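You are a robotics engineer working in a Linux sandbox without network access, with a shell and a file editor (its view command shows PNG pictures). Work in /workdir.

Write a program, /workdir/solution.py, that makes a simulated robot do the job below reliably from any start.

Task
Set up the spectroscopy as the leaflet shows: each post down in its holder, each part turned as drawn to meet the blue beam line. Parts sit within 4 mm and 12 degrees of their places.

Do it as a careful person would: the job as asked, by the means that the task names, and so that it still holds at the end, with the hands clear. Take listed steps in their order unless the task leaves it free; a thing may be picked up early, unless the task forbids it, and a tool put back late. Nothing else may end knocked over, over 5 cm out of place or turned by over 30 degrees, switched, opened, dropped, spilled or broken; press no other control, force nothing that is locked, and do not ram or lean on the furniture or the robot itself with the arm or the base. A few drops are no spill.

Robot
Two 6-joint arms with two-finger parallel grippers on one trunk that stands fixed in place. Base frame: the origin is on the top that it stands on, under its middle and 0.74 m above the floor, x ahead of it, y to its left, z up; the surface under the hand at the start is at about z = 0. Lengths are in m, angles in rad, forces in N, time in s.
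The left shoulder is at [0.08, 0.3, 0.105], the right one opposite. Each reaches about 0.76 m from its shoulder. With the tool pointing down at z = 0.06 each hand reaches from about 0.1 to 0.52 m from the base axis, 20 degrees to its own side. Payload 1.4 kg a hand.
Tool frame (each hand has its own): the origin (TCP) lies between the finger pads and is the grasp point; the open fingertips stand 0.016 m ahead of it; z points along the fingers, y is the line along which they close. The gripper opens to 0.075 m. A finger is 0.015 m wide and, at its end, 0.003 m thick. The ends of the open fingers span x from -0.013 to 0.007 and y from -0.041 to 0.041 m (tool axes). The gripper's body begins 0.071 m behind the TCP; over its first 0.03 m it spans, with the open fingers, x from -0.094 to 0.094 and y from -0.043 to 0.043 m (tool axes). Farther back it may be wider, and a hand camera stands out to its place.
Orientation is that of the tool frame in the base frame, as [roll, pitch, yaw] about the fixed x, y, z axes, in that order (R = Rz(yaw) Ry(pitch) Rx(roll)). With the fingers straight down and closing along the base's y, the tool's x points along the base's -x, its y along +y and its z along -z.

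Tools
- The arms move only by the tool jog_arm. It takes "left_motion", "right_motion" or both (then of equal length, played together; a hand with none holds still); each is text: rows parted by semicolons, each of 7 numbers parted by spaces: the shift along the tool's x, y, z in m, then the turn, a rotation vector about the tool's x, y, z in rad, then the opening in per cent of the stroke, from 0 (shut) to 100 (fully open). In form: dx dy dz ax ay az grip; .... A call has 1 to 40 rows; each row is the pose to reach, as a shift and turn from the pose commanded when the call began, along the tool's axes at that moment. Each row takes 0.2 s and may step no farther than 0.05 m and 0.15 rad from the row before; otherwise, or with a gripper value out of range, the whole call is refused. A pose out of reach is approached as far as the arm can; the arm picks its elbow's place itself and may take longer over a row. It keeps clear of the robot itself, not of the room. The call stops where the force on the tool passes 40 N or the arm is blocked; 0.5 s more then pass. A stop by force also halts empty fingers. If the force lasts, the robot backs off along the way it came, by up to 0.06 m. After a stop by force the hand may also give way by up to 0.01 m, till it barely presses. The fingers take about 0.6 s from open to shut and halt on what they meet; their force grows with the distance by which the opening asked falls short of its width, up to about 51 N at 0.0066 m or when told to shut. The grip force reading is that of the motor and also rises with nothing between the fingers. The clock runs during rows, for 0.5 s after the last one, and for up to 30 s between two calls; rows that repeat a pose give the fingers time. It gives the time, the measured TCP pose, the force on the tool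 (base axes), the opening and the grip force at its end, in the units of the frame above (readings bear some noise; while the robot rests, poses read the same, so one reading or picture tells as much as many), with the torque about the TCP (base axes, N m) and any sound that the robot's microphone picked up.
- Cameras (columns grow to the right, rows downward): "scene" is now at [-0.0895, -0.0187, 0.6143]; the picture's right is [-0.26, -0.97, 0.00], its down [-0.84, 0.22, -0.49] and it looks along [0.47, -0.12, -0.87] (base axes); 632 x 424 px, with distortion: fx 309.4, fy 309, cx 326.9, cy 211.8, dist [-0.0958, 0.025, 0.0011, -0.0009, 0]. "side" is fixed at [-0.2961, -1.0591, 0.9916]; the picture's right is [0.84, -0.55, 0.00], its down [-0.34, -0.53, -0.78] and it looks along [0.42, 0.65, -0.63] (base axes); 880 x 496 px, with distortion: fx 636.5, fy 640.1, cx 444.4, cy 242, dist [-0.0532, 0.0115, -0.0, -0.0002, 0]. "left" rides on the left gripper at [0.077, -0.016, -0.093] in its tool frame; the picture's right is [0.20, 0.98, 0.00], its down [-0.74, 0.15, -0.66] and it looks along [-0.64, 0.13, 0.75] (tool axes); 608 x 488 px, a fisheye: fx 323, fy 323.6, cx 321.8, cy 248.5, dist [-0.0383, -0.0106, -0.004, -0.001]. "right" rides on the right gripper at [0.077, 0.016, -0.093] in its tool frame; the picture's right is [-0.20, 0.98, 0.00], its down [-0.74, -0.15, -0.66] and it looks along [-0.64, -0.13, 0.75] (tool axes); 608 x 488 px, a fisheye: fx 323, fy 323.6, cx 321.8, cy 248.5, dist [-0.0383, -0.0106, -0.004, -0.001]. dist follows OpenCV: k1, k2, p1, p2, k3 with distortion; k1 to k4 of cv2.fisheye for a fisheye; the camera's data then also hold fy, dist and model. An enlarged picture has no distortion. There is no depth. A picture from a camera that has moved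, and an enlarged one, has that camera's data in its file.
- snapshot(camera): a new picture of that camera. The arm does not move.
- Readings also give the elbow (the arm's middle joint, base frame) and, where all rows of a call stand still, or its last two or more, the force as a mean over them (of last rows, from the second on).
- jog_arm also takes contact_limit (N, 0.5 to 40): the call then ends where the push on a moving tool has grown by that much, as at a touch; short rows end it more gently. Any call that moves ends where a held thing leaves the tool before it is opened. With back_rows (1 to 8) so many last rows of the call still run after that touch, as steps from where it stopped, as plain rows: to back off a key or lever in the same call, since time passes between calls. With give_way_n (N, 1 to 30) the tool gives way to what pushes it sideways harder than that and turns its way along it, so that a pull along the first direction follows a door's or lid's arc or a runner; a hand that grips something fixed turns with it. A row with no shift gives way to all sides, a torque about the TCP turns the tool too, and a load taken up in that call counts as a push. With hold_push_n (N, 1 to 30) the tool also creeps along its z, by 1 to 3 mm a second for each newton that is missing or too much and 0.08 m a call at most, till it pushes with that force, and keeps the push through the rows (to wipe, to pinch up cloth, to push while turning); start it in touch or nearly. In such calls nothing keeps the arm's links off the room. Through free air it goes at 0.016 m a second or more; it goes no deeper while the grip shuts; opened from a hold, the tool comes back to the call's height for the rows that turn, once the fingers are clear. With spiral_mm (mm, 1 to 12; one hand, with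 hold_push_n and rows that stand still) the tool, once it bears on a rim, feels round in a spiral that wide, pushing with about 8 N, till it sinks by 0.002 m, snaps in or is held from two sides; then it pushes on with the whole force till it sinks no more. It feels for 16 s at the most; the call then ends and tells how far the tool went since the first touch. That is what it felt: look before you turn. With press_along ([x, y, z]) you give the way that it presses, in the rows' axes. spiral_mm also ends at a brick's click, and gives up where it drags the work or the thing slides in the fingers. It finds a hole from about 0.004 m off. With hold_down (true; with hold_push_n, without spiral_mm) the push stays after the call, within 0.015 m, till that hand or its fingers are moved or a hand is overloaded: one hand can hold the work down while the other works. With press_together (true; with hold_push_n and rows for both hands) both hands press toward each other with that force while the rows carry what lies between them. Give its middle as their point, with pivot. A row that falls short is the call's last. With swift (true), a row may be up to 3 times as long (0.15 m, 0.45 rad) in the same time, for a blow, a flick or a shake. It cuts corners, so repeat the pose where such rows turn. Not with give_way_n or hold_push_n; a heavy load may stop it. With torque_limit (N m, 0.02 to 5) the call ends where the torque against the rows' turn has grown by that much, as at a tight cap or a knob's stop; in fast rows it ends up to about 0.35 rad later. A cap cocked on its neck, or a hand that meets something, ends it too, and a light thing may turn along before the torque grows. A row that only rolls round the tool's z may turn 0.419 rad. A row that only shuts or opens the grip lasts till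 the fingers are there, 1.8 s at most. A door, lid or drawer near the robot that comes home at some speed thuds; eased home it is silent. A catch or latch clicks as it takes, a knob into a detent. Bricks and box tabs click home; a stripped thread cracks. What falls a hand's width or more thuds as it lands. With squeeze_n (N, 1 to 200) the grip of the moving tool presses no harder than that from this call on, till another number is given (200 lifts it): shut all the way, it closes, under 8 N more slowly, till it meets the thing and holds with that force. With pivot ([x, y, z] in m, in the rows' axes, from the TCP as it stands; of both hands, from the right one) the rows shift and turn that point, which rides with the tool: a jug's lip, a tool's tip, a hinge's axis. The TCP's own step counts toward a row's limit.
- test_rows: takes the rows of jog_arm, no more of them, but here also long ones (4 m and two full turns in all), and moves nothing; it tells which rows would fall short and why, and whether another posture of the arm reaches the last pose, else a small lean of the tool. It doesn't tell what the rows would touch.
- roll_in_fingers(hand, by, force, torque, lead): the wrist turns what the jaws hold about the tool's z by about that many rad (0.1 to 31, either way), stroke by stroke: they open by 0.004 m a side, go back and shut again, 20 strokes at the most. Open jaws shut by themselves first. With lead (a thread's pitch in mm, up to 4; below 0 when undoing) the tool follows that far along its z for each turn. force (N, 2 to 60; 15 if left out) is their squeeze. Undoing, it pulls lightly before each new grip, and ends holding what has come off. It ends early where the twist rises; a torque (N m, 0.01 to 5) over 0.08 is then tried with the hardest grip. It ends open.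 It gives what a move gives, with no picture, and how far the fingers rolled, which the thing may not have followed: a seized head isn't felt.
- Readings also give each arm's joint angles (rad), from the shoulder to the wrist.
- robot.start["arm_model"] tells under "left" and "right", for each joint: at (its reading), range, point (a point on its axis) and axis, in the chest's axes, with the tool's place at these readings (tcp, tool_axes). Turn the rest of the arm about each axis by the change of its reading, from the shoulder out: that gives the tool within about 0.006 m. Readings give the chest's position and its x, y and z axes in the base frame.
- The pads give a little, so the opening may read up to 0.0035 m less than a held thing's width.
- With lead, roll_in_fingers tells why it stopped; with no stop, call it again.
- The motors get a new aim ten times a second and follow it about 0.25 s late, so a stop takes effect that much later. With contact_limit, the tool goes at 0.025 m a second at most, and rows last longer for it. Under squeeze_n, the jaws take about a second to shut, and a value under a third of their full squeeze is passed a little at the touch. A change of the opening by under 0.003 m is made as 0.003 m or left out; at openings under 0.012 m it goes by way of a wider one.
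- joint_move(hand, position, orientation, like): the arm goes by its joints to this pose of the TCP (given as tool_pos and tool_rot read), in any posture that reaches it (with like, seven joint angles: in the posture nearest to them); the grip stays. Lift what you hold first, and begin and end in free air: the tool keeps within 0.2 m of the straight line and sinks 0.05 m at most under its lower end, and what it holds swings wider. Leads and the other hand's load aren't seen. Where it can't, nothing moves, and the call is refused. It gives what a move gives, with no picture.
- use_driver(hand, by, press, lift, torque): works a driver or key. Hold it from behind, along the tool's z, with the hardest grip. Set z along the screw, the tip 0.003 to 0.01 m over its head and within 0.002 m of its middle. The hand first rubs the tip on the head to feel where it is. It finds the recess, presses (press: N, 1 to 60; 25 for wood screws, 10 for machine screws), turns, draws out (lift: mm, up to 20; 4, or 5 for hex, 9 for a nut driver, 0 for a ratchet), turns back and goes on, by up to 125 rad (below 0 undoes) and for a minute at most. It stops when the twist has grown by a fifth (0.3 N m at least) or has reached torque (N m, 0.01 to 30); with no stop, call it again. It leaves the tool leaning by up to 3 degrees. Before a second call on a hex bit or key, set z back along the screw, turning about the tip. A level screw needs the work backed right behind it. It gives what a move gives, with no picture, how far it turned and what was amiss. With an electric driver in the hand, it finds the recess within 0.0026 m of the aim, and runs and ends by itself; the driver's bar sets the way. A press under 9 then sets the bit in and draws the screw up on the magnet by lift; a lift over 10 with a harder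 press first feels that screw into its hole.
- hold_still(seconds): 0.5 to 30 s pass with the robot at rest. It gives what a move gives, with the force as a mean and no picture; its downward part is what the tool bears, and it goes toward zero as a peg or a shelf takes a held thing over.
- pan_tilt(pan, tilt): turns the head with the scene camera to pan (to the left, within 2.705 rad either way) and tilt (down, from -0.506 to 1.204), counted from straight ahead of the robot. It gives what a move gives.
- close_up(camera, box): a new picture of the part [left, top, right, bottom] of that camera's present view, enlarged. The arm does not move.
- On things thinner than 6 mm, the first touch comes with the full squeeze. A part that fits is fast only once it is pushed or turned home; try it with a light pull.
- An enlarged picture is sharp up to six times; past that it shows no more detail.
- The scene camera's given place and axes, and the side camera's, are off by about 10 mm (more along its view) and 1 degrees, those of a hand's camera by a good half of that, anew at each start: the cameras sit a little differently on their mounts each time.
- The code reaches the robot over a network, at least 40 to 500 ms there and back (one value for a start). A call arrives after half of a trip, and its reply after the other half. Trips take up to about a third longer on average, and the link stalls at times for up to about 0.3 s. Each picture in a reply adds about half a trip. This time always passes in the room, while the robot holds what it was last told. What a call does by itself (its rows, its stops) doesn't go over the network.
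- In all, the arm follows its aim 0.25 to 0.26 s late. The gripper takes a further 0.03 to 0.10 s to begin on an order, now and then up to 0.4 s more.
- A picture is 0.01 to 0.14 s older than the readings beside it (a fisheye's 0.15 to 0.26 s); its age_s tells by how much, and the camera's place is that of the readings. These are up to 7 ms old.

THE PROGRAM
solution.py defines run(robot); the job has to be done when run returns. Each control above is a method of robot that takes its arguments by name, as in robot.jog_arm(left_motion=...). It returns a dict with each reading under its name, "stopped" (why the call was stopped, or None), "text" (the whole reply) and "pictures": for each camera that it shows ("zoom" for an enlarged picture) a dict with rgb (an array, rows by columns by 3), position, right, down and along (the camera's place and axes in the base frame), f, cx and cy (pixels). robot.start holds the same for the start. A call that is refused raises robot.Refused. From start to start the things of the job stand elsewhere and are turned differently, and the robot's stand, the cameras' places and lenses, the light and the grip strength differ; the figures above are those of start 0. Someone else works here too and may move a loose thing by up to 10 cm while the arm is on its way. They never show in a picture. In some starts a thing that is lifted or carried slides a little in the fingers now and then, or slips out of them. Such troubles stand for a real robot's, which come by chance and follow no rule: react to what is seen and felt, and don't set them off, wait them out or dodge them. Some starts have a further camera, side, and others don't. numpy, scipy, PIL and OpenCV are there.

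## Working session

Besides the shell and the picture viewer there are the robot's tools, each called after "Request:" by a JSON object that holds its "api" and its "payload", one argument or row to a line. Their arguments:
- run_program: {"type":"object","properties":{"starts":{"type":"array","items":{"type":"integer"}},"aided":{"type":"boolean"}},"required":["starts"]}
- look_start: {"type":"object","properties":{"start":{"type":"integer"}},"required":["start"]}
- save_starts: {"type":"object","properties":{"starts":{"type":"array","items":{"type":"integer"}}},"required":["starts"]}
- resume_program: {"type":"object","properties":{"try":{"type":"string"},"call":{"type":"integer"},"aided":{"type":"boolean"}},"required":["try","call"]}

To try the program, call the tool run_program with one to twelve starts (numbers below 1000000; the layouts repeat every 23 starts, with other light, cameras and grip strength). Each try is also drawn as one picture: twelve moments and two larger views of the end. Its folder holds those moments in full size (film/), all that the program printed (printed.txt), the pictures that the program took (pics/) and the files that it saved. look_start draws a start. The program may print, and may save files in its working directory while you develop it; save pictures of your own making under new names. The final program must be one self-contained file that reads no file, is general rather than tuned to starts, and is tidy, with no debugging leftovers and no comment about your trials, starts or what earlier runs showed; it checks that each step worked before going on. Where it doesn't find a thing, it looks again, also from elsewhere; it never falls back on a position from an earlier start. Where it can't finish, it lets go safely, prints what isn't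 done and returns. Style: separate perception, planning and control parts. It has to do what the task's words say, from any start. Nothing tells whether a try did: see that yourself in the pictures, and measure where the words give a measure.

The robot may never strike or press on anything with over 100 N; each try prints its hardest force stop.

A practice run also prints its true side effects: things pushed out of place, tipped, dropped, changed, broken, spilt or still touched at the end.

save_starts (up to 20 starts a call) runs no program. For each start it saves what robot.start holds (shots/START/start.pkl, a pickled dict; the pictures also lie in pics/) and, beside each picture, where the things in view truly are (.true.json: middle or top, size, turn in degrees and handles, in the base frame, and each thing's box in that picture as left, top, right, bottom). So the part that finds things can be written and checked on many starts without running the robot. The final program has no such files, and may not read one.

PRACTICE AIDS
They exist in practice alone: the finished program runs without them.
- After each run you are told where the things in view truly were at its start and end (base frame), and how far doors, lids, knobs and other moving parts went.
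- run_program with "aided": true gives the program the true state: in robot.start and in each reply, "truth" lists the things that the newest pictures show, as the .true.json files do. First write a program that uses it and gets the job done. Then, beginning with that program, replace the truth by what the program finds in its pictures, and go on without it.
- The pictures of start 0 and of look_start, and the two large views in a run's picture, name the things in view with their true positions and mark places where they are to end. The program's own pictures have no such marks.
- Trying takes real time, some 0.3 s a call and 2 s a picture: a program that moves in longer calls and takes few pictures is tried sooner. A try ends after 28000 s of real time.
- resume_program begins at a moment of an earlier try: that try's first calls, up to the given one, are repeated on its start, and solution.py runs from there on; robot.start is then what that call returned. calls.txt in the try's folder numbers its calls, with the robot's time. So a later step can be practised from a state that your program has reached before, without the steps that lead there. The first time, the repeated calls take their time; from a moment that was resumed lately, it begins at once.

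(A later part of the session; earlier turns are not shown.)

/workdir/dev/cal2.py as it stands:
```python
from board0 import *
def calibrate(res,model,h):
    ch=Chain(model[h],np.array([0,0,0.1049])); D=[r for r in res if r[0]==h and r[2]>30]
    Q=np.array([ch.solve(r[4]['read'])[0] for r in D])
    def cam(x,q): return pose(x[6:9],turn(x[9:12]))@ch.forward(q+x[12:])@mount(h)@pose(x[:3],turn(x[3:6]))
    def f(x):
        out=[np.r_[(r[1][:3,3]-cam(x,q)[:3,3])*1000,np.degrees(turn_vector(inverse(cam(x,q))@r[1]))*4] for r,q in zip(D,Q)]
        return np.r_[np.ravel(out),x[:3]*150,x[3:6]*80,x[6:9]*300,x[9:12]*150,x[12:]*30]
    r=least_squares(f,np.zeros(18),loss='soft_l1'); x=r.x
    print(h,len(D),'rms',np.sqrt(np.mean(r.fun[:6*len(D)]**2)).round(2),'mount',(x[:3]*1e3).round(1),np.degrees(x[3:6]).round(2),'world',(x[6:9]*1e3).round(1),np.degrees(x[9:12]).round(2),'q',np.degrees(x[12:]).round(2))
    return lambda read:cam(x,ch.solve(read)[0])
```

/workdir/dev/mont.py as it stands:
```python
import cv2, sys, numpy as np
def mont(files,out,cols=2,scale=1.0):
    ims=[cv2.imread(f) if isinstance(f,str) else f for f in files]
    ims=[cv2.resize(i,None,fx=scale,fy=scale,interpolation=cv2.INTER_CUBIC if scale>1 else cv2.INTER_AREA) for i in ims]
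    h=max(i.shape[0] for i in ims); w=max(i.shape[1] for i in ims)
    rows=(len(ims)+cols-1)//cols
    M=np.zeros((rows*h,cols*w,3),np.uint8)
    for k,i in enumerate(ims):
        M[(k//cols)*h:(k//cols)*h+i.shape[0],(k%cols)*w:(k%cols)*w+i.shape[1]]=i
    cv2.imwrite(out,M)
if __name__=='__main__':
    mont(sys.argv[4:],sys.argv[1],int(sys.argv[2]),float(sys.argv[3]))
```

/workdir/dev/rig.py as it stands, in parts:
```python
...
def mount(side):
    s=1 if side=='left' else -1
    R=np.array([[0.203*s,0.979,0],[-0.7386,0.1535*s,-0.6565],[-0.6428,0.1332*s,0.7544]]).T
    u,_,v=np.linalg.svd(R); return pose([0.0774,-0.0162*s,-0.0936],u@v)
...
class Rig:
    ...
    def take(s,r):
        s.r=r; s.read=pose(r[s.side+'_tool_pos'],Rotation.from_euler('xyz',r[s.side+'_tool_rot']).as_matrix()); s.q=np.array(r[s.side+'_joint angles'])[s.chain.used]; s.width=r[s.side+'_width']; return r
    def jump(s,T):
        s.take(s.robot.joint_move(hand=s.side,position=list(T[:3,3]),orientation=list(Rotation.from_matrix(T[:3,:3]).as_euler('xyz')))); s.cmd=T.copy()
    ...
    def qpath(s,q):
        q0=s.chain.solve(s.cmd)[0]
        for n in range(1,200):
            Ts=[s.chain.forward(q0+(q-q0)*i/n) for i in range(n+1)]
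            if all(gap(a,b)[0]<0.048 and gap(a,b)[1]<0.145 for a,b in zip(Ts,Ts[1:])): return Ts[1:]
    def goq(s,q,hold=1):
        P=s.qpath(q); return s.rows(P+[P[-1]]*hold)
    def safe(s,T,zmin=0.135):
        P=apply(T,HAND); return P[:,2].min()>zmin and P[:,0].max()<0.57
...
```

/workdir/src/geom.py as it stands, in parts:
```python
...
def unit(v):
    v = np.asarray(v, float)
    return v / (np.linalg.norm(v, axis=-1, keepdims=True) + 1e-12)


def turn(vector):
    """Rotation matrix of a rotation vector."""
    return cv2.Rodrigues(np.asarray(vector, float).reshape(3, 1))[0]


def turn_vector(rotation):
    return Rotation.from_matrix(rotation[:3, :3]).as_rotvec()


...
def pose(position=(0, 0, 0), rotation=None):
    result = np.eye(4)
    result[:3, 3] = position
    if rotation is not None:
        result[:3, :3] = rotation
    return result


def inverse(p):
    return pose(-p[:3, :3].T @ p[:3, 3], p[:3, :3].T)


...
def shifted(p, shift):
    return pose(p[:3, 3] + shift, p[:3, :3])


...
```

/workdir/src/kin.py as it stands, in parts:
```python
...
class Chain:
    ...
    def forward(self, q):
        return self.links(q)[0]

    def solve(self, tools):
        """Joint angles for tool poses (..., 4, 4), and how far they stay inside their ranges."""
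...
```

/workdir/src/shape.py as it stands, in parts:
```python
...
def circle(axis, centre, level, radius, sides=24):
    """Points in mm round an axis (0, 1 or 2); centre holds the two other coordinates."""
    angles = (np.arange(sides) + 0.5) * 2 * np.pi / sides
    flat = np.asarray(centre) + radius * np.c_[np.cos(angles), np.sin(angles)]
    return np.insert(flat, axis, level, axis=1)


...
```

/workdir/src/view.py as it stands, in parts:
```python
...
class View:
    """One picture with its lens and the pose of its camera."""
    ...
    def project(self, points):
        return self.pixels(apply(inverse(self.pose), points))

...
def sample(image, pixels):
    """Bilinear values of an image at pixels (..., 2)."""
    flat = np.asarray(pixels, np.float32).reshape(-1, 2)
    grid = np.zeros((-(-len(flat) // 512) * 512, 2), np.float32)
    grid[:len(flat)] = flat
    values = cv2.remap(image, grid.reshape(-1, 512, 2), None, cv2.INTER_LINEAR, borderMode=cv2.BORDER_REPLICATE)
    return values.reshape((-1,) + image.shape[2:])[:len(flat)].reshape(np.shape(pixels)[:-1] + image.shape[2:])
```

```bash
cd /workdir; cat dev/fitdims.py dev/init_parts.py
```

```text
import sys,pickle; sys.path[:0]=['/workdir/dev','/workdir/src']
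from init_parts import *
found=pickle.load(open('/workdir/dev/found.pkl','rb'))
def piece_offsets(f,p,p2,S,idx):
    # motion of edge samples = motion of their line ends, found by interpolation from nearest model segments
    P,O=f(p); P2,O2=f(p2); A=np.concatenate([a[0] for a in P+O]); B=np.concatenate([a[0] for a in P2+O2])
    return A,B
def run(name,fixed=(),minscore=0.33,iters=(5,4,3,3,2,2),p=None):
    f,p0=G[name]; p=dict(p or p0); L=[[l[0],l[3]] for l in found[name] if l[1]>minscore]
    if name=='mirror':
        s=np.sign(sum(l[2] for l in found[name] if l[1]>minscore)); p['s']=s; L=[[l[0],l[3]] for l in found[name] if l[1]>minscore and l[2]==s]
    keys=[k for k in p if k not in fixed and k!='s']
    for reach in iters:
        S=Shape(*f(p),spacing=1.2*MM); dS=[]
        for k in keys:
            S2=Shape(*f(dict(p,**{k:p[k]+0.02})),spacing=0.5*MM); 
            d,i=cKDTree(np.c_[S2.edge]).query(S.edge,k=6); cand=S2.edge[i]-S.edge[:,None]; t=S2.edge_along[i]; cand=cand-t*(cand*t).sum(-1,keepdims=True)
            cost=np.linalg.norm(cand,axis=-1)+1e-2*(1-np.abs((t*S.edge_along[:,None]).sum(-1))); j=cost.argmin(1); dd=cand[np.arange(len(j)),j]/0.02; dd[np.linalg.norm(dd,axis=1)>3*MM]=0; dS.append(dd)
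        dS=np.array(dS); H=np.eye(len(keys))*3; g=np.zeros(len(keys))
        for l in L:
            v=l[0]; ref=l[1]; w=(300 if hasattr(v,'far') else 30)
            pr=lambda W,c:(np.diag([w]*3+[w/3]*3),np.r_[w*(apply(W,S.middle)-apply(ref,S.middle)),w/3*turn_vector(W[:3,:3]@ref[:3,:3].T)])
            T=l[1]=fit_pose(S,l[1],[v],reaches=(reach,),prior=pr); m=edge_matches(v,S,T,reach); pts=apply(T,S.edge[m['number']]); u=v.project(pts)
            J=np.stack([((v.project(pts+1e-4*a)-u)*m['normal']).sum(1)/1e-4 for a in np.eye(3)],1); Jp=np.c_[J,np.cross(pts-apply(T,S.middle),J)]; Jk=np.einsum('knd,nd->nk',dS[:,m['number']],J@T[:3,:3])
            vote=(m['clear']*(.15+m['strong'])*np.exp(-.5*(m['offset']/(reach/2))**2))**2; tot=vote.sum(1)+1e-12; r=(vote*m['offset']).sum(1)/tot; W=m['weight']*np.sqrt(tot)/(np.sqrt(tot)+.15)
            A=Jp.T@(Jp*W[:,None])+np.diag([w*w]*3+[w*w/9]*3); Bm=Jp.T@(Jk*W[:,None]); Ai=np.linalg.inv(A)
            H+=Jk.T@(Jk*W[:,None])-Bm.T@Ai@Bm; g+=Jk.T@(W*r)-Bm.T@Ai@(Jp.T@(W*r))
        x=np.clip(np.linalg.solve(H,g)*1.3,-1,1)
        for k,d in zip(keys,x): p[k]=float(p[k]+d)
    S=Shape(*f(p),spacing=1.2*MM)
    for l in L: l[1]=fit_pose(S,l[1],[l[0]],reaches=(2,2))
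    print(name,{k:round(float(x),2) for k,x in p.items()},np.round([score(l[0],S,l[1]) for l in L],2))
    return p,[overlay(l[0],S,l[1],size=480) for l in L]
if __name__=='__main__':
    ims=[]
    for n in sys.argv[2:]:
        fixed={'jacket':('L',),'cell':('L',),'cube':('h',),'table':('h',),'cradle':(),'waveplate':('r',),'iris':('r',),'collimator':('w',),'detector':('w',)}.get(n,())
        ims+=run(n,fixed,iters=(8,7,6,5,4,3,3,2,2),minscore=0.2 if n=='mirror' else 0.33)[1][:int(sys.argv[1])]
    mont(ims,'/tmp/a.png',4,1)
import sys,pickle; sys.path[:0]=['/workdir/dev','/workdir/src']
from cal2 import *; from pm import *; from mont import mont
def overlay(v,S,T,crop=True,size=400):
    m=edge_matches(v,S,T,2); u=m['pixel']; lo,hi=u.min(0)-12,u.max(0)+12; c=(lo+hi)/2; k=size/max(hi-lo)
    M=np.array([[k,0,size/2-k*c[0]],[0,k,size/2-k*c[1]]]); im=cv2.warpAffine(v.rgb[:,:,::-1],M,(size,size),flags=cv2.INTER_CUBIC)
    ok=(m['clear']*(np.abs(m['offset'])<1.5)).max(1)>0.3
    for p,o in zip(u@M[:,:2].T+M[:,2],ok): cv2.circle(im,tuple((p*16).astype(int)),16,(255,255,0) if o else (255,0,255),-1,cv2.LINE_AA,4)
    return im
def score(v,S,T):
    m=edge_matches(v,S,T,3); return (m['weight']*(m['clear']*np.exp(-.5*(m['offset']/1.0)**2)).max(1)).sum()/m['weight'].sum()
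def shift_search(v,S,T,R=50):
    if not hasattr(v,'coarse'):
        t,n=edge_tensor(cv2.resize(v.rgb,None,fx=1/3,fy=1/3,interpolation=cv2.INTER_AREA),0.8); a=np.arange(8)*np.pi/8
        v.coarse=np.stack([cv2.GaussianBlur(cv2.dilate((lambda s:s/(s+0.02+2*n))(across(t,np.float32(np.cos(x)),np.float32(np.sin(x)))),np.ones((2,2))),(0,0),0.8) for x in a]); v.coarse=np.pad(v.coarse,((0,0),(60,60),(60,60)))
    m=edge_matches(v,S,T,1); r=R//3; k=np.round(np.arctan2(m['normal'][:,1],m['normal'][:,0])/(np.pi/8)).astype(int)%8; p=np.round((m['pixel']-1)/3).astype(int)+60-r
    W=np.lib.stride_tricks.sliding_window_view(v.coarse,(2*r+1,2*r+1),(1,2))[k,p[:,1],p[:,0]]; sc=np.tensordot(m['weight'],W,1)/m['weight'].sum()
    y,x=np.unravel_index(sc.argmax(),sc.shape); c=apply(T,S.middle); u=v.project(c)
    return sc.max(),shifted(T,v.rays(u+3*np.array([x-r,y-r]))*np.linalg.norm(c-v.pose[:3,3])+v.pose[:3,3]-c)
if __name__=='__main__':
    out,T0,model=pickle.load(open('runs/008_start11/z.pkl','rb')); res,_=pickle.load(open('runs/008_start11/cal.pkl','rb'))
    cal={h:calibrate(res,model,h) for h in('left','right')}; data=[]
    for n,p,o in out:
        if n=='part': v=View(p); v.pose=cal[o['hand']](o['read']); data.append((v,o['o']))
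    for s in (22,11):
        for c,n,p,o in pickle.load(open(f'runs/006_start{s}/z.pkl','rb')):
            if n!='all' and 'rest' not in n: v=View(p); v.far=True; data.append((v,o))
    found={}
    for v,o in data:
        name=o['name'].split()[-1]; f,p=G[name]; best=None
        for s in ((1,-1) if name=='mirror' else (1,)):
            S=Shape(*f(dict(p,s=s)))
            Rs=[turn(Z*np.radians(o['yaw']+a)) for a in (0,180)]
            if name=='mirror': Rs=[turn(Z*np.radians(o['yaw']+a))@turn(Y*-s*np.pi/2) for a in range(0,360,12)]
            if name=='cube': Rs=[turn(Z*np.radians(o['yaw']+a)) for a in (0,90)]
            for R in Rs:
                T=pose(np.array(o['centre'])-R@S.middle,R)
                try:
                    sc,T=shift_search(v,S,T,90 if hasattr(v,'far') else 45)
                    ref=T.copy(); pr=lambda w,c:(np.diag([200]*3+[60]*3),np.r_[200*(apply(w,S.middle)-apply(ref,S.middle)),60*turn_vector(w[:3,:3]@ref[:3,:3].T)])
                    T=fit_pose(S,T,[v],prior=pr); sc=score(v,S,T)
                except Exception as e: continue
                if best is None or sc>best[0]: best=(sc,s,T,round(np.degrees(wrap(heading(pose(rotation=R@turn(Y*s*np.pi/2) if name=='mirror' else R))-np.radians(o['yaw'])))))
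        if best: found.setdefault(name,[]).append((v,*best))
    for n,L in found.items(): print(n,[(round(l[1],2),l[2],l[4]) for l in L])
    for L in found.values():
        for l in L:
            for a in ('coarse','tensor'): l[0].__dict__.pop(a,None)
    pickle.dump(found,open('dev/found.pkl','wb'))
```

```bash
cd /workdir; export OMP_NUM_THREADS=1 OPENBLAS_NUM_THREADS=1; cat > dev/fitfinger.py <<'E'
import sys,pickle; sys.path[:0]=['/workdir/dev','/workdir/src']
from rig import *
from fit import *
from mont import mont
np.set_printoptions(precision=2,suppress=True,linewidth=170)
out,T0,model=pickle.load(open('runs/008_start11/z.pkl','rb'))
D=[]  # view, hand, width, group
for n,p,o in out:
    if n=='finger' and o['width']>0.02: D.append([View(o['full']),o['hand'],o['width'],('a',o['hand'])])
for s in range(26):
    st=pickle.load(open(f'shots/{s}/start.pkl','rb'))
    for h in('left','right'): D.append([View(st['pictures'][h]),h,st[h+'_width'],(s,h)])
groups=sorted({d[3] for d in D},key=str); C={g:np.zeros(6) for g in groups}
names=['tip_out','kink','shoulder','baseout','tip_in','farcorner','farbase']
P=np.array([[7,2.5,15.5],[6,7.4,-9],[4,25.9,-49],[4.6,25.5,-59],[7,0,16],[-1,0,15],[-52,3,-45]])*MM; P0=P.copy()
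lines=[(0,1,12),(1,2,16),(2,3,4),(0,4,3),(4,5,3),(5,6,24)]
Wt=np.zeros((0,len(P))); Dt=Wt.copy()
for a,b,n in lines:
    t=(np.arange(n)+.5)/n*(0.8 if b==6 else 1); w=np.zeros((n,len(P))); w[:,a]=1-t; w[:,b]=t; Wt=np.r_[Wt,w]; w=np.zeros((n,len(P))); w[:,a]=-1; w[:,b]=1; Dt=np.r_[Dt,w]
inner=np.concatenate([[a>=4]*n for a,b,n in lines]); 
def pts(P,w,W=Wt): 
    q=W@P; return np.r_[q*[1,-1,1]-[0,w/2,0],q+[0,w/2,0]]
def proj(d,P,c,W=Wt):
    d[0].pose=shifted(mount(d[1]),c[:3]); d[0].pose[:3,:3]=turn(c[3:])@d[0].pose[:3,:3]; return d[0].project(pts(P,d[2],W))
for d in D:
    v=d[0]; v.g=cv2.GaussianBlur(np.log(v.rgb.astype(np.float32).mean(2)+15),(0,0),0.8)
def normals(d,P,c):
    u=proj(d,P,c); n=unit(proj(d,P,c,Wt+.01*Dt)-u)[:,::-1]*[1,-1]; k=len(Wt)
    sg=np.concatenate([[1 if (a>=4 or b==4) else -1]*m for a,b,m in lines]); return u,n*np.r_[sg,-sg][:,None]*-1
# coarse start
for d in D:
    if np.any(C[d[3]]): continue
    best=(-1e9,)
    for dz in np.arange(-15,16,3):
        c=np.zeros(6); 
        for dx in np.arange(-12,13,2.):
          for dy in np.arange(-12,13,2.):
            c[:3]=mount(d[1])[:3,:3]@np.array([dx,dy,dz])*MM; u,n=normals(d,P,c); s=np.tanh(3*(sample(d[0].g,u+4*n)-sample(d[0].g,u-4*n))).sum()
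            if s>best[0]: best=(s,c.copy())
    C[d[3]]=best[1]
print('coarse',best[0])
for reach in (8,6,5,4,3,2,2,2,2):
    nP=P.size; H=np.eye(nP)/(4*MM)**2; g=(P0-P).ravel()/(4*MM)**2; blocks={k:[np.diag([1/.006**2]*3+[1/.006**2]*3),-C[k]/.006**2,np.zeros((6,nP))] for k in groups}; R=[]
    H[13,13]+=1e10; g[13]+=-P[4,1]*1e10
    for d in D:
        c=C[d[3]]; u,n=normals(d,P,c); st=np.arange(-reach-1,reach+1.1,.5); pr=sample(d[0].g,u[:,None]+st[:,None]*n[:,None]); gr=np.maximum(pr[:,2:]-pr[:,:-2],0)**3; st=st[1:-1]
        r=(gr*st).sum(1)/(gr.sum(1)+1e-9); w=np.clip(gr.max(1)**(1/3)/.15,0,1)**2/(1+(r/(reach/3))**2)*4
        Jc=np.stack([((proj(d,P,c+1e-5*e)-u)*n).sum(1)/1e-5 for e in np.eye(6)],1); Jp=np.stack([((proj(d,P+1e-5*e.reshape(-1,3),c)-u)*n).sum(1)/1e-5 for e in np.eye(nP)],1)
        H+=Jp.T@(Jp*w[:,None]); g+=Jp.T@(w*r); b=blocks[d[3]]; b[0]=b[0]+Jc.T@(Jc*w[:,None]); b[1]=b[1]+Jc.T@(w*r); b[2]=b[2]+Jc.T@(Jp*w[:,None]); R.append(np.sqrt((w*r*r).sum()/w.sum()))
    for A,a,B in blocks.values(): Ai=np.linalg.inv(A); H-=B.T@Ai@B; g-=B.T@Ai@a
    x=np.linalg.solve(H,g); P=P+x.reshape(-1,3)
    for k,(A,a,B) in blocks.items(): C[k]=C[k]+np.linalg.solve(A,a-B@x)
    print(reach,np.median(R),np.max(R))
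for n,p in zip(names,P): print(n,p*1000)
A=np.array(list(C.values()))
for h in('left','right'):
    A=np.array([C[k] for k in C if k[1]==h]); print(h,'mean',A[:,:3].mean(0)*1e3,np.degrees(A[:,3:].mean(0)),'sd',A[:,:3].std(0)*1e3,np.degrees(A[:,3:].std(0)))
    print(mount(h)[:3,:3].T@C['a',h][:3]*1e3,np.degrees(C['a',h][3:]), 'cam frame sd',(A[:,:3]@mount(h)[:3,:3]).std(0)*1e3)
ims=[]
for d in D[:1]+D[2:3]+D[4:5]+D[10:13]:
    u=proj(d,P,C[d[3]]); im=cv2.resize(d[0].rgb[:,:,::-1],None,fx=1.5,fy=1.5)
    for p in (u+.5)*1.5-.5: cv2.circle(im,tuple((p*16).astype(int)),16,(0,0,255),-1,cv2.LINE_AA,4)
    ims.append(im[230:,60:850])
mont(ims,'pics/f.png',2)
E
time python dev/fitfinger.py; python dev/cal2.py; python - <<'E'
import sys,pickle; sys.path[:0]=['/workdir/dev','/workdir/src']
from cal2 import *
res,model=pickle.load(open('runs/008_start11/cal.pkl','rb'))
for h in('left','right'): calibrate(res,model,h)
E
```

```text
coarse 18.86193
8 3.0487403578667704 4.228151187102889
6 2.2485882204899843 3.5813374220601797
5 1.8734760015173202 3.1808226125755277
4 1.507218201079516 2.6316383449597915
3 1.1055728451553963 2.1540602323637335
2 0.733837741110231 1.6207986681182138
2 0.7283304219958051 1.3699256796852886
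2 0.7176125198372728 1.2903723033657946
2 0.7335790967492727 1.2571331604380152
tip_out [8.6  4.66 9.9 ]
kink [  8.35   1.98 -11.76]
shoulder [  5.11  24.64 -51.79]
baseout [  4.89  24.41 -58.92]
tip_in [ 4.85 -0.   15.97]
farcorner [ 1.22 -1.62 11.91]
farbase [-42.45   1.37 -51.58]
left mean [ 0.24  0.57 -0.87] [ 0.05  0.03 -0.05] sd [9.96 9.43 8.25] [0.38 0.14 0.34]
[  4.96  -9.19 -25.13] [-0.21  0.09 -0.22] cam frame sd [ 9.49  7.35 10.58]
right mean [-1.49  2.39  2.6 ] [ 0.01 -0.03 -0.08] sd [11.48  7.58  9.09] [0.44 0.17 0.35]
[9.26 5.89 2.7 ] [ 0.67  0.   -0.26] cam frame sd [ 7.87  7.95 12.12]
left 10 rms 0.61 mount [ 3.  -2.5  4.5] [-0.22 -0.17 -0.25] world [-1.7  1.5 -3.8] [ 0.24 -1.02  0.15] q [-0.34  0.76  0.39 -1.14 -1.2   0.02]
right 10 rms 0.47 mount [ 1.  2. -5.] [-0.42 -0.06 -0.14] world [-0.9 -1.3 -3.4] [-0.29 -0.54 -0.07] q [ 0.21  0.41  0.47 -0.89  0.08 -0.29]
real	0m26.384s
user	0m24.078s
sys	0m0.400s
Traceback (most recent call last):
  File "/workdir/dev/cal2.py", line 1, in <module>
    from board0 import *
  File "/workdir/dev/board0.py", line 1, in <module>
    from rig import *
  File "/workdir/dev/rig.py", line 2, in <module>
    from kin import *
ModuleNotFoundError: No module named 'kin'
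```

View /workdir/pics/f.png

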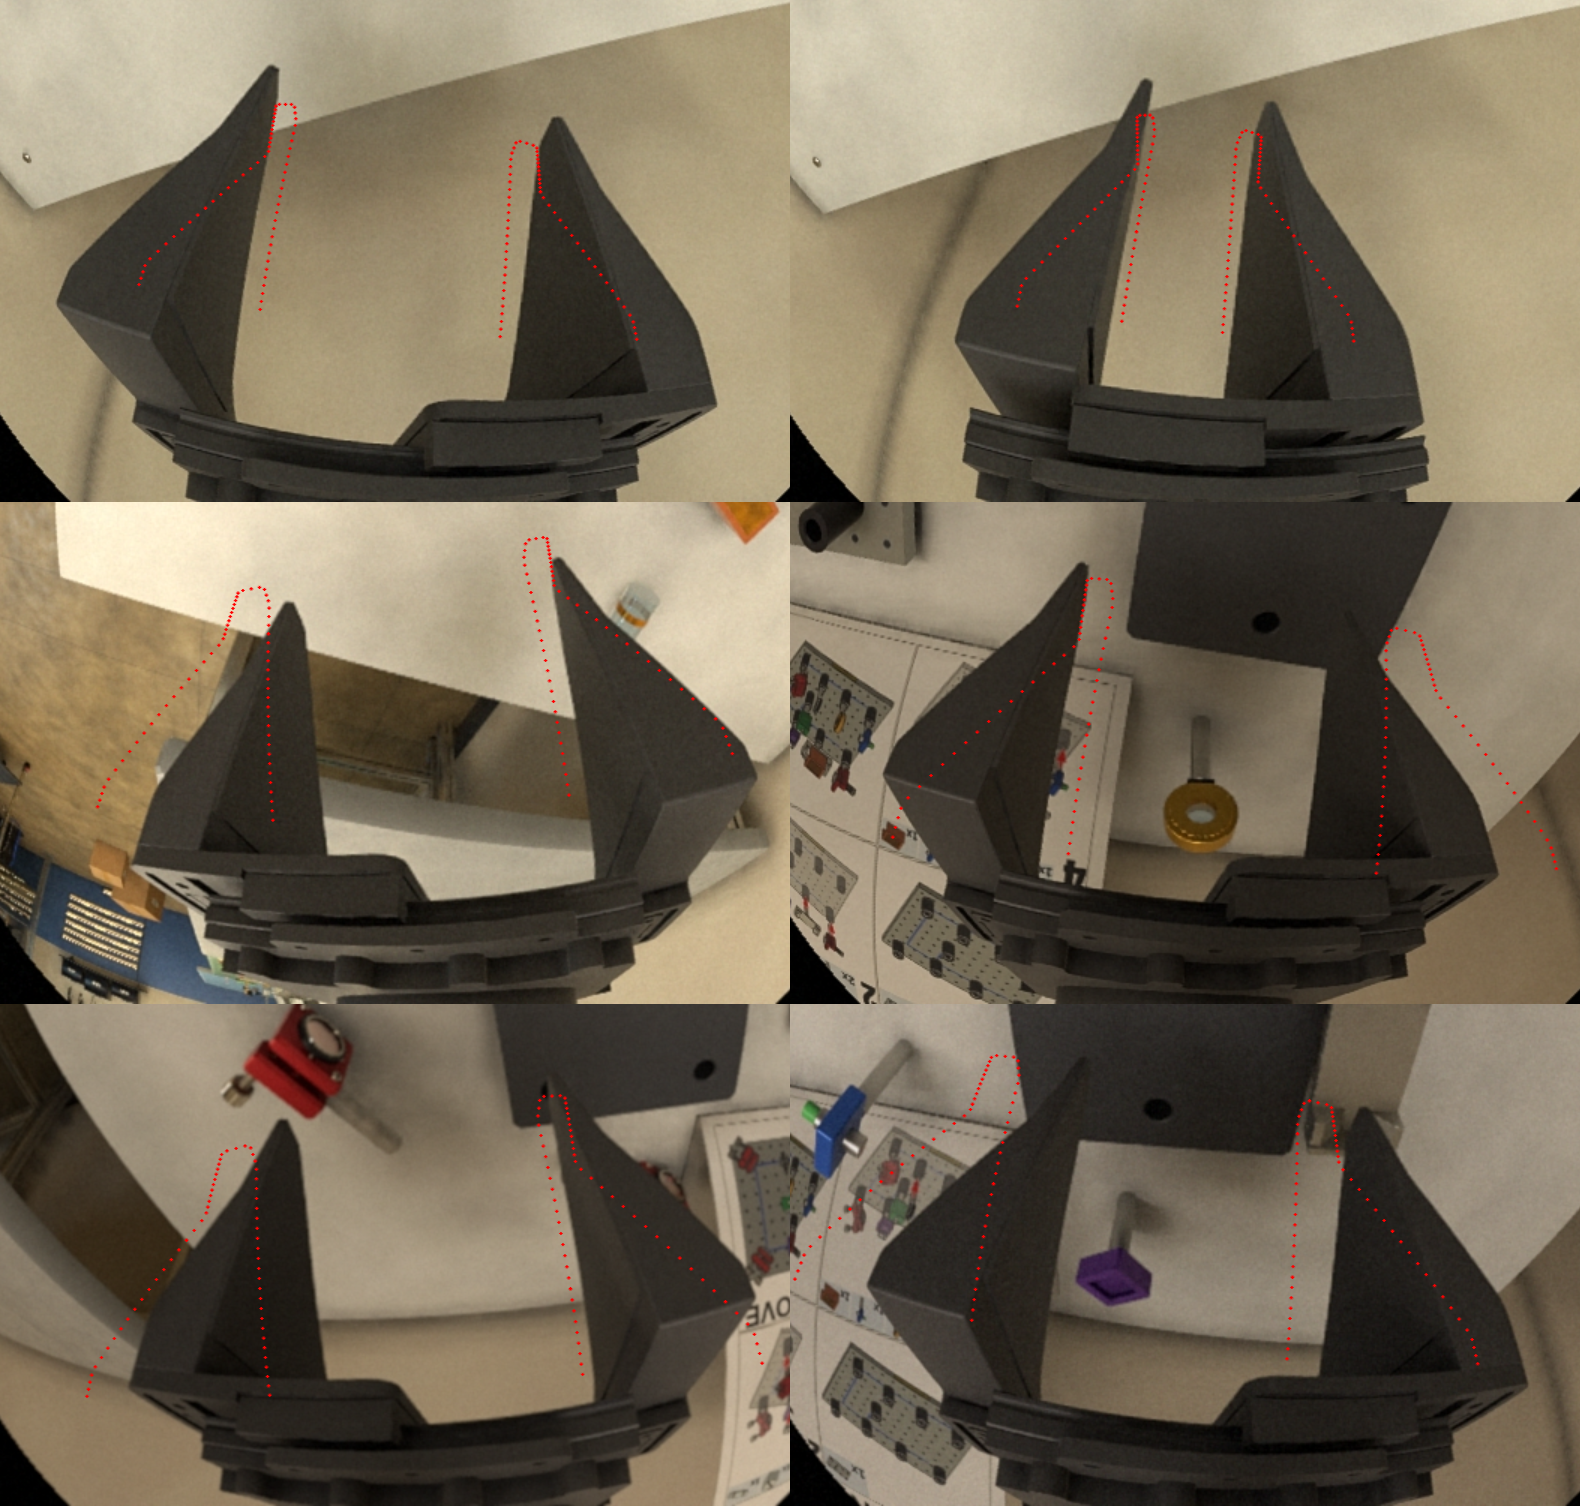

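```bash
cd /workdir; export OMP_NUM_THREADS=1 OPENBLAS_NUM_THREADS=1; sed -i 's/return u,n\*np.r_\[sg,-sg\]\[:,None\]\*-1/return u,n*np.r_[sg,-sg][:,None]/' dev/fitfinger.py; time python dev/fitfinger.py
```

```text
coarse 97.41491
8 1.8353744862244437 2.6943044581694835
6 0.5576646460595762 1.4631045189173213
5 0.42382620205851534 0.8199605979561085
4 0.3749823309918129 0.5367688563745612
3 0.32058666217065246 0.41090726329754135
2 0.25800273403336926 0.3302085520948537
2 0.24651197061861202 0.3216313372977643
2 0.24020304447552016 0.3189561080200709
2 0.23777990918299907 0.3126880205100472
tip_out [ 6.7   2.51 14.77]
kink [  6.67   7.45 -12.37]
shoulder [  6.53  22.76 -48.55]
baseout [  2.05  28.1  -52.35]
tip_in [ 5.87  0.01 14.81]
farcorner [-5.95 -0.29 13.3 ]
farbase [-55.31   2.44 -41.91]
left mean [ 0.39 -0.07  0.3 ] [ 0.05  0.01 -0.06] sd [4.92 2.95 4.47] [0.33 0.29 0.29]
[ 1.79 -3.44  4.52] [ 0.14 -0.35 -0.5 ] cam frame sd [3.11 3.61 5.5 ]
right mean [ 0.37 -0.96 -0.57] [-0.05 -0.01 -0.11] sd [6.22 3.8  7.18] [0.33 0.28 0.3 ]
[-0.61  0.8  -3.61] [ 0.24 -0.4  -0.56] cam frame sd [3.32 2.72 9.29]
real	0m27.855s
user	0m25.169s
sys	0m0.470s
```

View /workdir/pics/f.png

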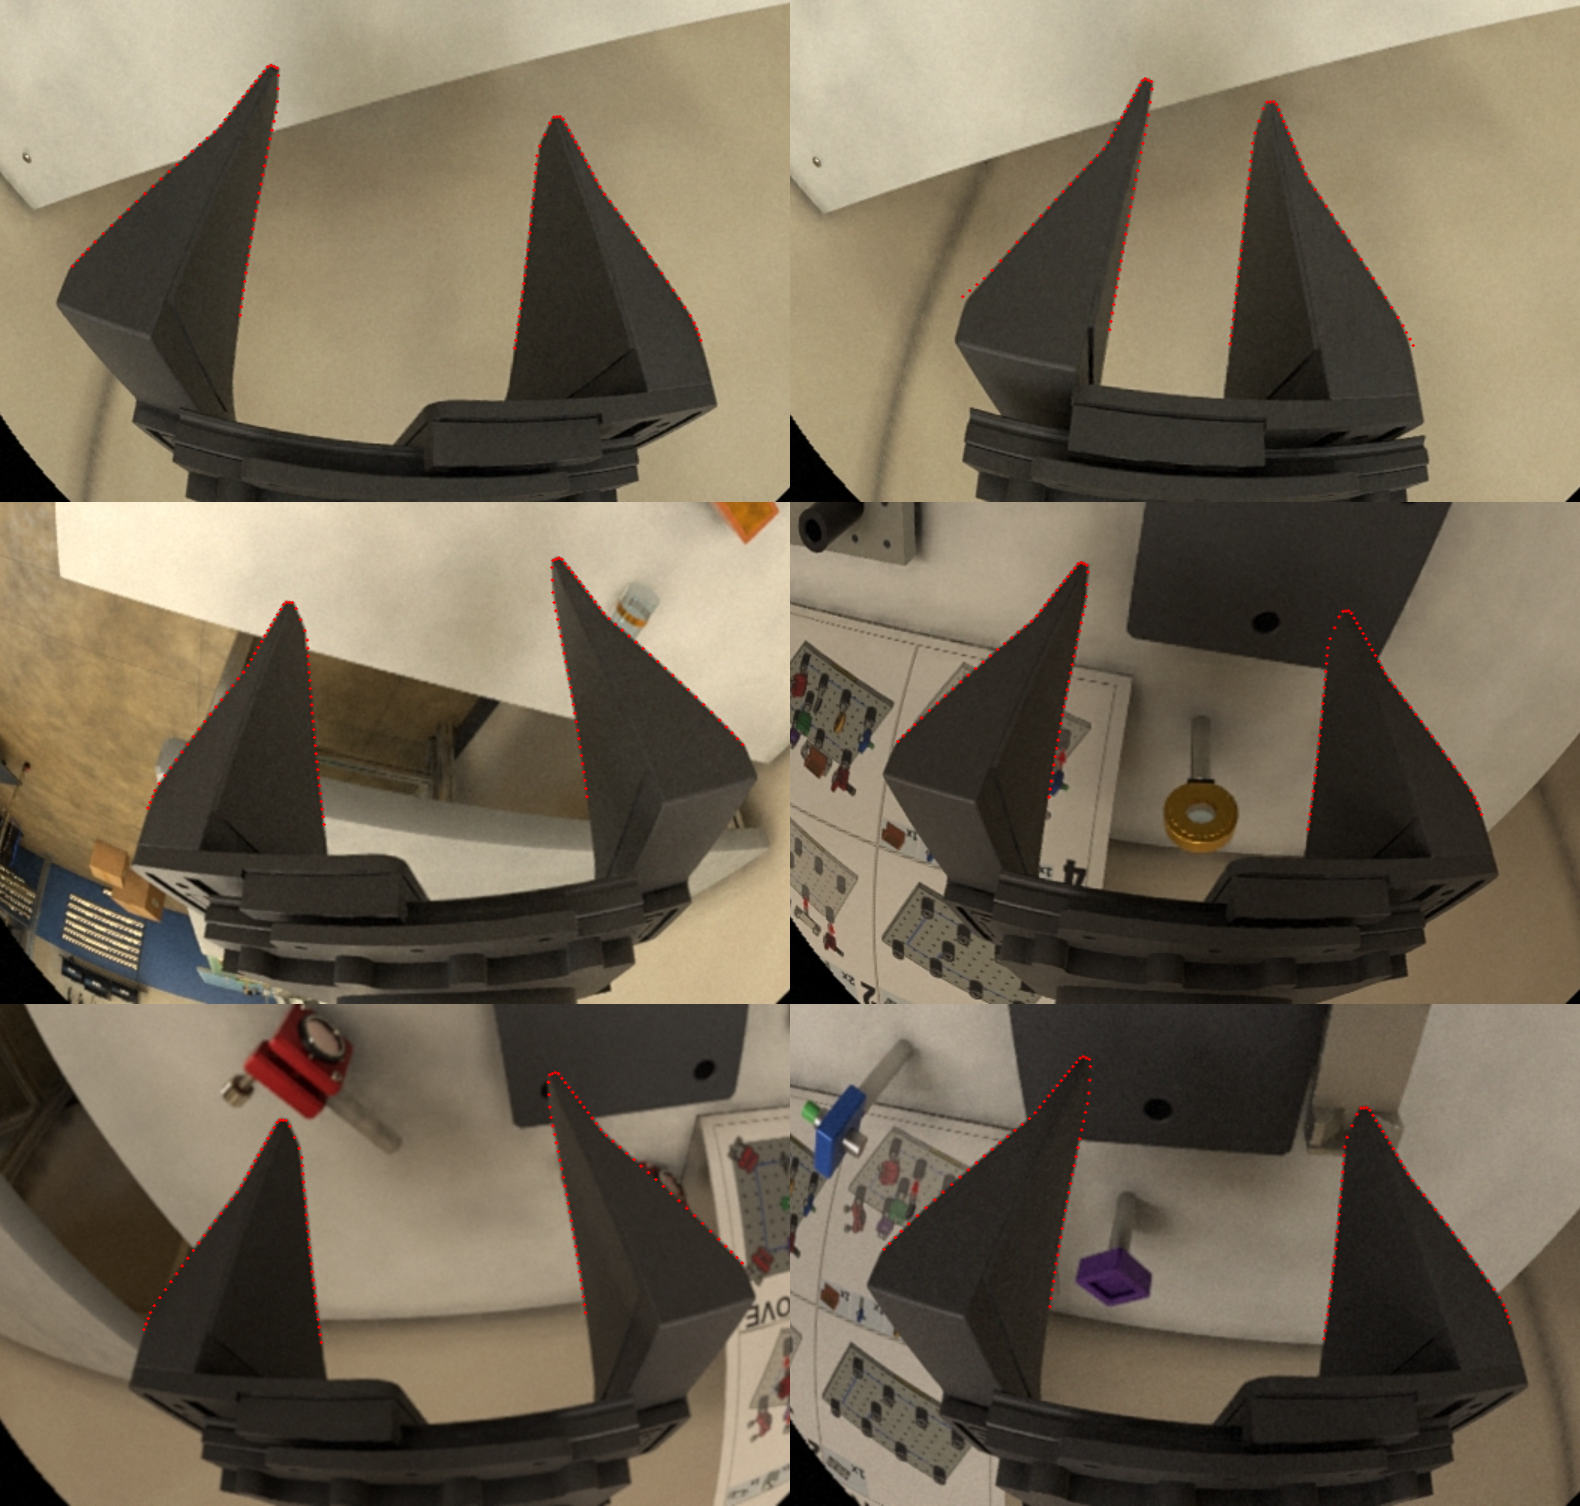

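```bash
cd /workdir
cat > solution.py <<'E'
import sys; sys.path[:0]=['/workdir/dev','/workdir/src']
from rig import *
import pickle
def run(robot):
    rng=np.random.default_rng(1); log=[]
    A={h:Rig(robot,h) for h in('left','right')}
    for h,a in A.items():
        a.jump(a.chain.forward(np.array([a.q[0],0.1,1.3,1.3,1.57,0])))
    a=A['left']
    def go(q,hold=1,tag=''):
        a.goq(np.array(q),hold=hold); log.append((tag,np.array(q),a.chain.solve(a.read)[0],a.q,a.r['left_force'],a.r['time']))
    q0=np.array([-0.9,0.35,1.1,1.3,1.57,0.2]); go(q0,2,'go')
    for k in range(2): go(q0,0,'same')
    for d in [.003,.006,.009,.012,.016,.02,.024,.028,.032,.036,.04,.036,.032,.028,.024,.02,.016,.012,.008,.004,0,-.004,-.008]: go(q0+d,1,'step')
    a.take(robot.hold_still(seconds=5)); log.append(('still',log[-1][1],a.chain.solve(a.read)[0],a.q,a.r['left_force'],a.r['time']))
    for k in range(30):
        while True:
            q=np.array([rng.uniform(-1.3,.3),rng.uniform(-.4,.9),rng.uniform(.6,1.9),rng.uniform(.3,1.45),rng.uniform(1.0,2.1),rng.uniform(-1.5,1.5)])
            T=a.chain.forward(q)
            if a.safe(T,0.15) and T[1,3]>0.05 and all(a.safe(t,0.14) for t in a.qpath(q)): break
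        go(q,1,'far'); go(q,0,'again'); go(q+rng.choice([-1,1],6)*0.035,1,'near')
    pickle.dump(log,open('z.pkl','wb'))
E
python - <<'E'
import sys,pickle; sys.path[:0]=['/workdir/dev','/workdir/src']
from rig import *
np.set_printoptions(precision=2,suppress=True,linewidth=170)
for s in range(0,12):
    st=pickle.load(open(f'shots/{s}/start.pkl','rb'))
    for h in('left',):
        R=pose(st[h+'_tool_pos'],Rotation.from_euler('xyz',st[h+'_tool_rot']).as_matrix()); M=inverse(R)@View(st['pictures'][h]).stated
        print(s,M[:3,3]*1e3,np.degrees(turn_vector(inverse(mount(h))@M)),st['chest position'],st['pictures'][h]['f'])
E
```

```text
0 [ 77.33 -15.13 -93.64] [-0.01  0.02  0.05] [0.0001, -0.0, 0.1049] 323.0
1 [ 77.12 -15.18 -93.7 ] [ 0.05 -0.01  0.02] [-0.0001, -0.0, 0.105] 323.0
2 [ 76.54 -16.82 -93.34] [-0.02  0.01  0.09] [-0.0001, -0.0, 0.1049] 323.0
3 [ 77.29 -16.57 -93.14] [ 0.15  0.02 -0.05] [0.0, 0.0001, 0.1051] 323.0
4 [ 78.19 -16.87 -93.44] [-0.07  0.07  0.06] [0.0002, 0.0001, 0.105] 323.0
5 [ 78.17 -17.1  -93.55] [ 0.   -0.06 -0.11] [0.0002, 0.0001, 0.1051] 323.0
6 [ 77.65 -15.27 -93.52] [-0.01  0.01  0.04] [0.0001, -0.0, 0.105] 323.0
7 [ 78.45 -16.26 -93.53] [-0.03 -0.07  0.02] [0.0002, 0.0001, 0.1051] 323.0
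8 [ 78.13 -16.01 -93.52] [ 0.07 -0.06  0.03] [0.0001, -0.0001, 0.105] 323.0
9 [ 73.87 -15.74 -88.04] [-0.09  0.01  0.03] [0.0, -0.0, 0.1048] 323.0
10 [ 78.05 -15.9  -93.42] [-0.02  0.08 -0.12] [-0.0001, -0.0003, 0.1049] 323.0
11 [ 78.46 -16.27 -93.38] [-0.14  0.05 -0.06] [-0.0001, -0.0, 0.105] 323.0
```

Request:
{"api": "run_program", "payload": {
  "starts": [3]
}}

```text
start 3: the program ran to its end; ended at 205 s after 119 calls; force stops 0; side effects: none; picture: runs/009_start3/film.png
truly, at the start (base frame, m): spectroscopy breadboard middle [0.258, -0.031, 0.028], turned -6.0 degrees; cell cradle middle [0.172, 0.367, 0.036], turned -36.0 degrees; red mirror middle [0.379, 0.365, 0.022], turned 34.0 degrees; cube table middle [0.293, 0.381, 0.035], turned -61.0 degrees; red mirror middle [0.53, -0.429, 0.022], turned 168.0 degrees; green detector middle [0.29, -0.22, 0.053], turned 104.0 degrees; blue collimator middle [0.174, 0.22, 0.046], turned -40.0 degrees; gold waveplate middle [0.476, 0.109, 0.048], turned -93.0 degrees; black iris middle [0.478, -0.114, 0.051], turned -149.0 degrees; red mirror middle [0.512, -0.332, 0.022], turned 58.0 degrees; polarising cube middle [0.44, -0.455, 0.01], turned -107.0 degrees; vapour cell middle [0.201, -0.367, 0.013], turned 31.0 degrees; heater jacket middle [0.401, -0.219, 0.016], turned -3.0 degrees; optics stand middle [0.408, -0.317, 0.013], turned -90.0 degrees; optics stand middle [0.375, 0.235, 0.013], turned -90.0 degrees; cell rest middle [0.29, -0.325, 0.007], turned -90.0 degrees
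truly, at the end (base frame, m): spectroscopy breadboard middle [0.258, -0.031, 0.028], turned -6.0 degrees; cell cradle middle [0.172, 0.367, 0.036], turned -36.0 degrees; red mirror middle [0.379, 0.365, 0.022], turned 34.0 degrees; cube table middle [0.293, 0.381, 0.035], turned -61.0 degrees; red mirror middle [0.53, -0.429, 0.022], turned 168.0 degrees; green detector middle [0.29, -0.22, 0.053], turned 104.0 degrees; blue collimator middle [0.174, 0.22, 0.046], turned -40.0 degrees; gold waveplate middle [0.476, 0.109, 0.048], turned -93.0 degrees; black iris middle [0.478, -0.114, 0.051], turned -149.0 degrees; red mirror middle [0.512, -0.332, 0.022], turned 58.0 degrees; polarising cube middle [0.44, -0.455, 0.01], turned -107.0 degrees; vapour cell middle [0.201, -0.367, 0.013], turned 31.0 degrees; heater jacket middle [0.401, -0.219, 0.016], turned -3.0 degrees; optics stand middle [0.408, -0.317, 0.013], turned -90.0 degrees; cell rest middle [0.29, -0.325, 0.007], turned -90.0 degrees; spectroscopy leaflet middle [0.624, -0.04, 0.133], turned -90.0 degrees
```

```bash
cd /workdir; export OMP_NUM_THREADS=1; cat > /tmp/a.py <<'E'
import sys,pickle; sys.path[:0]=['/workdir/dev','/workdir/src']
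from rig import *
np.set_printoptions(precision=1,suppress=True,linewidth=170)
L=pickle.load(open('runs/009_start3/z.pkl','rb'))
q0=L[0][1]
for t,c,r,q,f,tm in L[:27]: print(t,round((c-q0)[0]*1e3),(r-q0)*1e3,np.array(f),round(tm,1))
for i in range(27,27+30):
    t,c,r,q,f,tm=L[i]; print(t,(c-L[i-1][1]).round(2)*100,(c-r)*1e3,np.array(f))
E
python /tmp/a.py
```

```text
go 0 [  1.6 -17.1  16.8  -7.    1.3  -5.9] [-1.5 -2.9 -1.6] 4.9
same 0 [  1.6 -16.4  15.9  -6.7   1.3  -5.9] [-2.6 -1.5 -1.7] 5.8
same 0 [  1.6 -16.4  15.9  -6.7   1.3  -5.9] [-1.4 -2.1 -2.5] 6.8
step 3 [  4.4 -11.2  13.1  -3.8   2.6  -4.7] [-2.7 -3.3 -4.2] 7.9
step 6 [ 5.5 -8.  14.1 -1.7  4.6 -1.4] [-0.9 -1.4 -1.5] 9.0
step 9 [ 6.6 -7.2 14.4 -1.7  6.9  2.5] [-1.1 -1.3 -0.2] 10.1
step 12 [ 7.1 -2.3 13.5  5.1  5.6  5.7] [-0.6 -1.9 -0.8] 11.2
step 16 [10.1  4.4 15.9  9.5  6.6  5.8] [ 0.6 -1.   0.2] 12.3
step 20 [14.9  7.5 16.8 10.4 13.7 14.4] [0.  0.9 0.8] 13.4
step 24 [20.  15.8 17.3 19.4 20.8 20.4] [-0.6 -0.9  0. ] 14.6
step 28 [21.3 19.7 20.4 21.6 20.5 20.5] [-1.2  0.8  0.2] 15.7
step 32 [27.3 21.5 25.2 23.4 27.7 26.7] [-0.2  1.2  1.4] 16.8
step 36 [31.9 21.8 37.9 23.7 31.7 27.2] [-0.4 -0.6  0.4] 17.9
step 40 [32.8 27.4 35.5 29.4 31.7 34.5] [-0.3 -0.4 -0.3] 19.1
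step 36 [32.6 27.2 38.  32.8 29.4 31.8] [-1.7 -1.  -2.1] 20.2
step 32 [31.4 27.  37.2 32.9 29.9 32.6] [-1.3 -0.6 -1.4] 21.4
step 28 [28.5 25.1 39.4 26.3 29.1 31.3] [-1.3 -1.  -1.9] 22.5
step 24 [26.5 26.4 36.9 26.9 25.  24.6] [-0.3 -0.8 -1.2] 23.7
step 20 [23.9 26.2 34.5 24.2 24.3 24.6] [-0.3  0.6 -0.5] 24.8
step 16 [19.  25.1 27.1 19.4 20.5 24.7] [ 1.8  0.3 -1.4] 25.9
step 12 [16.7 26.  16.  19.7 20.  16.1] [ 0.3 -1.3 -1. ] 27.0
step 8 [13.1 20.9 16.2  9.6 16.6 16.3] [2.2 1.7 1.6] 28.1
step 4 [11.1 22.5  2.8 12.7 17.8 11. ] [ 1.1  0.3 -0.7] 29.2
step 0 [ 4.5 13.5  5.6  2.9  7.6  3.7] [1.9 1.2 0. ] 30.4
step -4 [ 0.8  6.2  8.5 -6.4  5.4  2.9] [0.8 0.4 1.2] 31.5
step -8 [-2.8  6.7  2.9 -6.2  2.8 -6.4] [-0.3 -0.3 -1. ] 32.6
still -8 [-4.3  6.5  0.9 -5.4  1.2 -6. ] [ 0.3 -0.8 -1.4] 38.3
far [ -7. -40.  48. -67.  -3. 125.] [ -3.8 -13.4   6.1  -7.3  -2.8   4.2] [1.8 1.  1.7]
again [0. 0. 0. 0. 0. 0.] [ -3.8 -13.4   6.1  -7.3  -2.8   4.2] [1.7 2.6 1.5]
near [ 4.  4. -3.  4. -3.  3.] [  3.7  14.  -14.2   7.7 -11.2   4.4] [-1.8 -1.8 -1.5]
far [   8.  -17.   32.   24.  -37. -111.] [  4.4 -10.6   9.4   7.9  -5.9  -4. ] [0.2 0.8 0.3]
again [0. 0. 0. 0. 0. 0.] [  3.7 -10.2   9.1   8.1  -6.3  -4.7] [ 0.8  1.3 -0.1]
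near [-4.  4. -3.  4.  3.  4.] [ -3.8  10.  -11.6  11.3   7.4   6.3] [-0.2 -0.9 -0.6]
far [-34.  44. -63. -56.  54.  65.] [ -40.9   44.4  -33.1 -160.1  105.9   55.5] [ -1.  -13.8  -2. ]
again [0. 0. 0. 0. 0. 0.] [ -40.5   44.6  -34.2 -159.2  107.1   56.1] [ -1.7 -13.4  -1.1]
near [-3.  4.  3. -3. -3.  3.] [ -59.6   72.8    1.1 -191.   114.2   77.5] [  0.7 -26.4   0. ]
far [123. -47.  41.  18. -58.  -3.] [ 3.8 -8.9  2.4 14.  -3.7 -9.2] [1.6 0.2 2.6]
again [0. 0. 0. 0. 0. 0.] [ 3.1 -8.2  2.3 13.7 -4.3 -9.5] [1.2 0.4 1.3]
near [ 4.  4.  3.  4. -3. -3.] [  4.7  21.2  -2.7  13.8  -7.1 -11.9] [-0.7  0.1  0.9]
far [ -86.  -27.  -24.   57.   86. -169.] [ -7.8  -2.7 -12.1  10.7   3.5  -7. ] [ 1.2 -1.4 -2.3]
again [0. 0. 0. 0. 0. 0.] [ -3.3  -0.7 -15.8  14.    3.1  -5.6] [ 0.9 -0.3 -0.6]
near [-4. -4.  3.  3.  3.  4.] [-3.2  0.8  0.5 12.5  8.5  5.4] [-0.1  0.1 -1.4]
far [114.  22. -25.  17. -49.  89.] [ 9.4  6.4 -9.1  9.8 -4.3  7. ] [-1.   1.1 -2.8]
again [0. 0. 0. 0. 0. 0.] [ 9.4  6.1 -8.3  9.3 -4.3  7. ] [-0.6  1.2 -2.2]
near [ 4. -4. -3.  3. -3.  4.] [  7.5 -10.  -13.4  14.   -7.9   9.2] [ 0.5  1.4 -2.1]
far [-25.  -8.  48. -87.  -2. -85.] [-0.8 -2.4 -0.5 -6.6  0.1 -5.1] [2.1 0.  2.3]
again [0. 0. 0. 0. 0. 0.] [ 0.4 -3.   0.5 -8.   2.9 -4.6] [ 0.9 -0.3  2. ]
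near [-4.  4.  3. -4.  3. -4.] [-0.2 17.5 -0.8 -7.  15.  -9. ] [-0.6 -0.1  1.7]
far [-129.   22.  -56.   -3.   25.   23.] [-0.1  0.5  5.1 -7.8 11.8  4.2] [-0.3 -2.4 -4.8]
again [0. 0. 0. 0. 0. 0.] [-1.2  1.3  4.  -6.7  9.9  4.3] [ 0.2 -2.1 -2.1]
near [-3.  4.  3.  4. -3. -4.] [-5.5  7.7  7.3  4.5 -8.1 -6.2] [0.8 1.6 2.9]
far [162.  -6. -25.  -7. -38. 118.] [  3.3 -16.3   1.5  -9.   -7.    8.8] [-0.2  0.5 -1.2]
again [0. 0. 0. 0. 0. 0.] [  2.8 -15.1  -0.9  -6.6  -8.    9.2] [ 0.1  0.9 -1. ]
near [-4.  4.  4. -3. -3. -4.] [ -6.6   7.6  16.5 -15.4 -10.8  -3.6] [-0.1 -0.4  0.8]
far [ -97.   23.   11.    8.   -3. -140.] [-3.5 10.7 10.5  0.1 -1.4 -6.2] [2.4 1.2 3.7]
again [0. 0. 0. 0. 0. 0.] [-2.7 10.6  8.2  1.3  0.2 -6.8] [ 0.2 -0.4  0.5]
near [-4. -4.  3. -4.  3.  4.] [ -3.1 -14.3   4.3  -7.8   8.7   6. ] [3.2 2.7 3. ]
```

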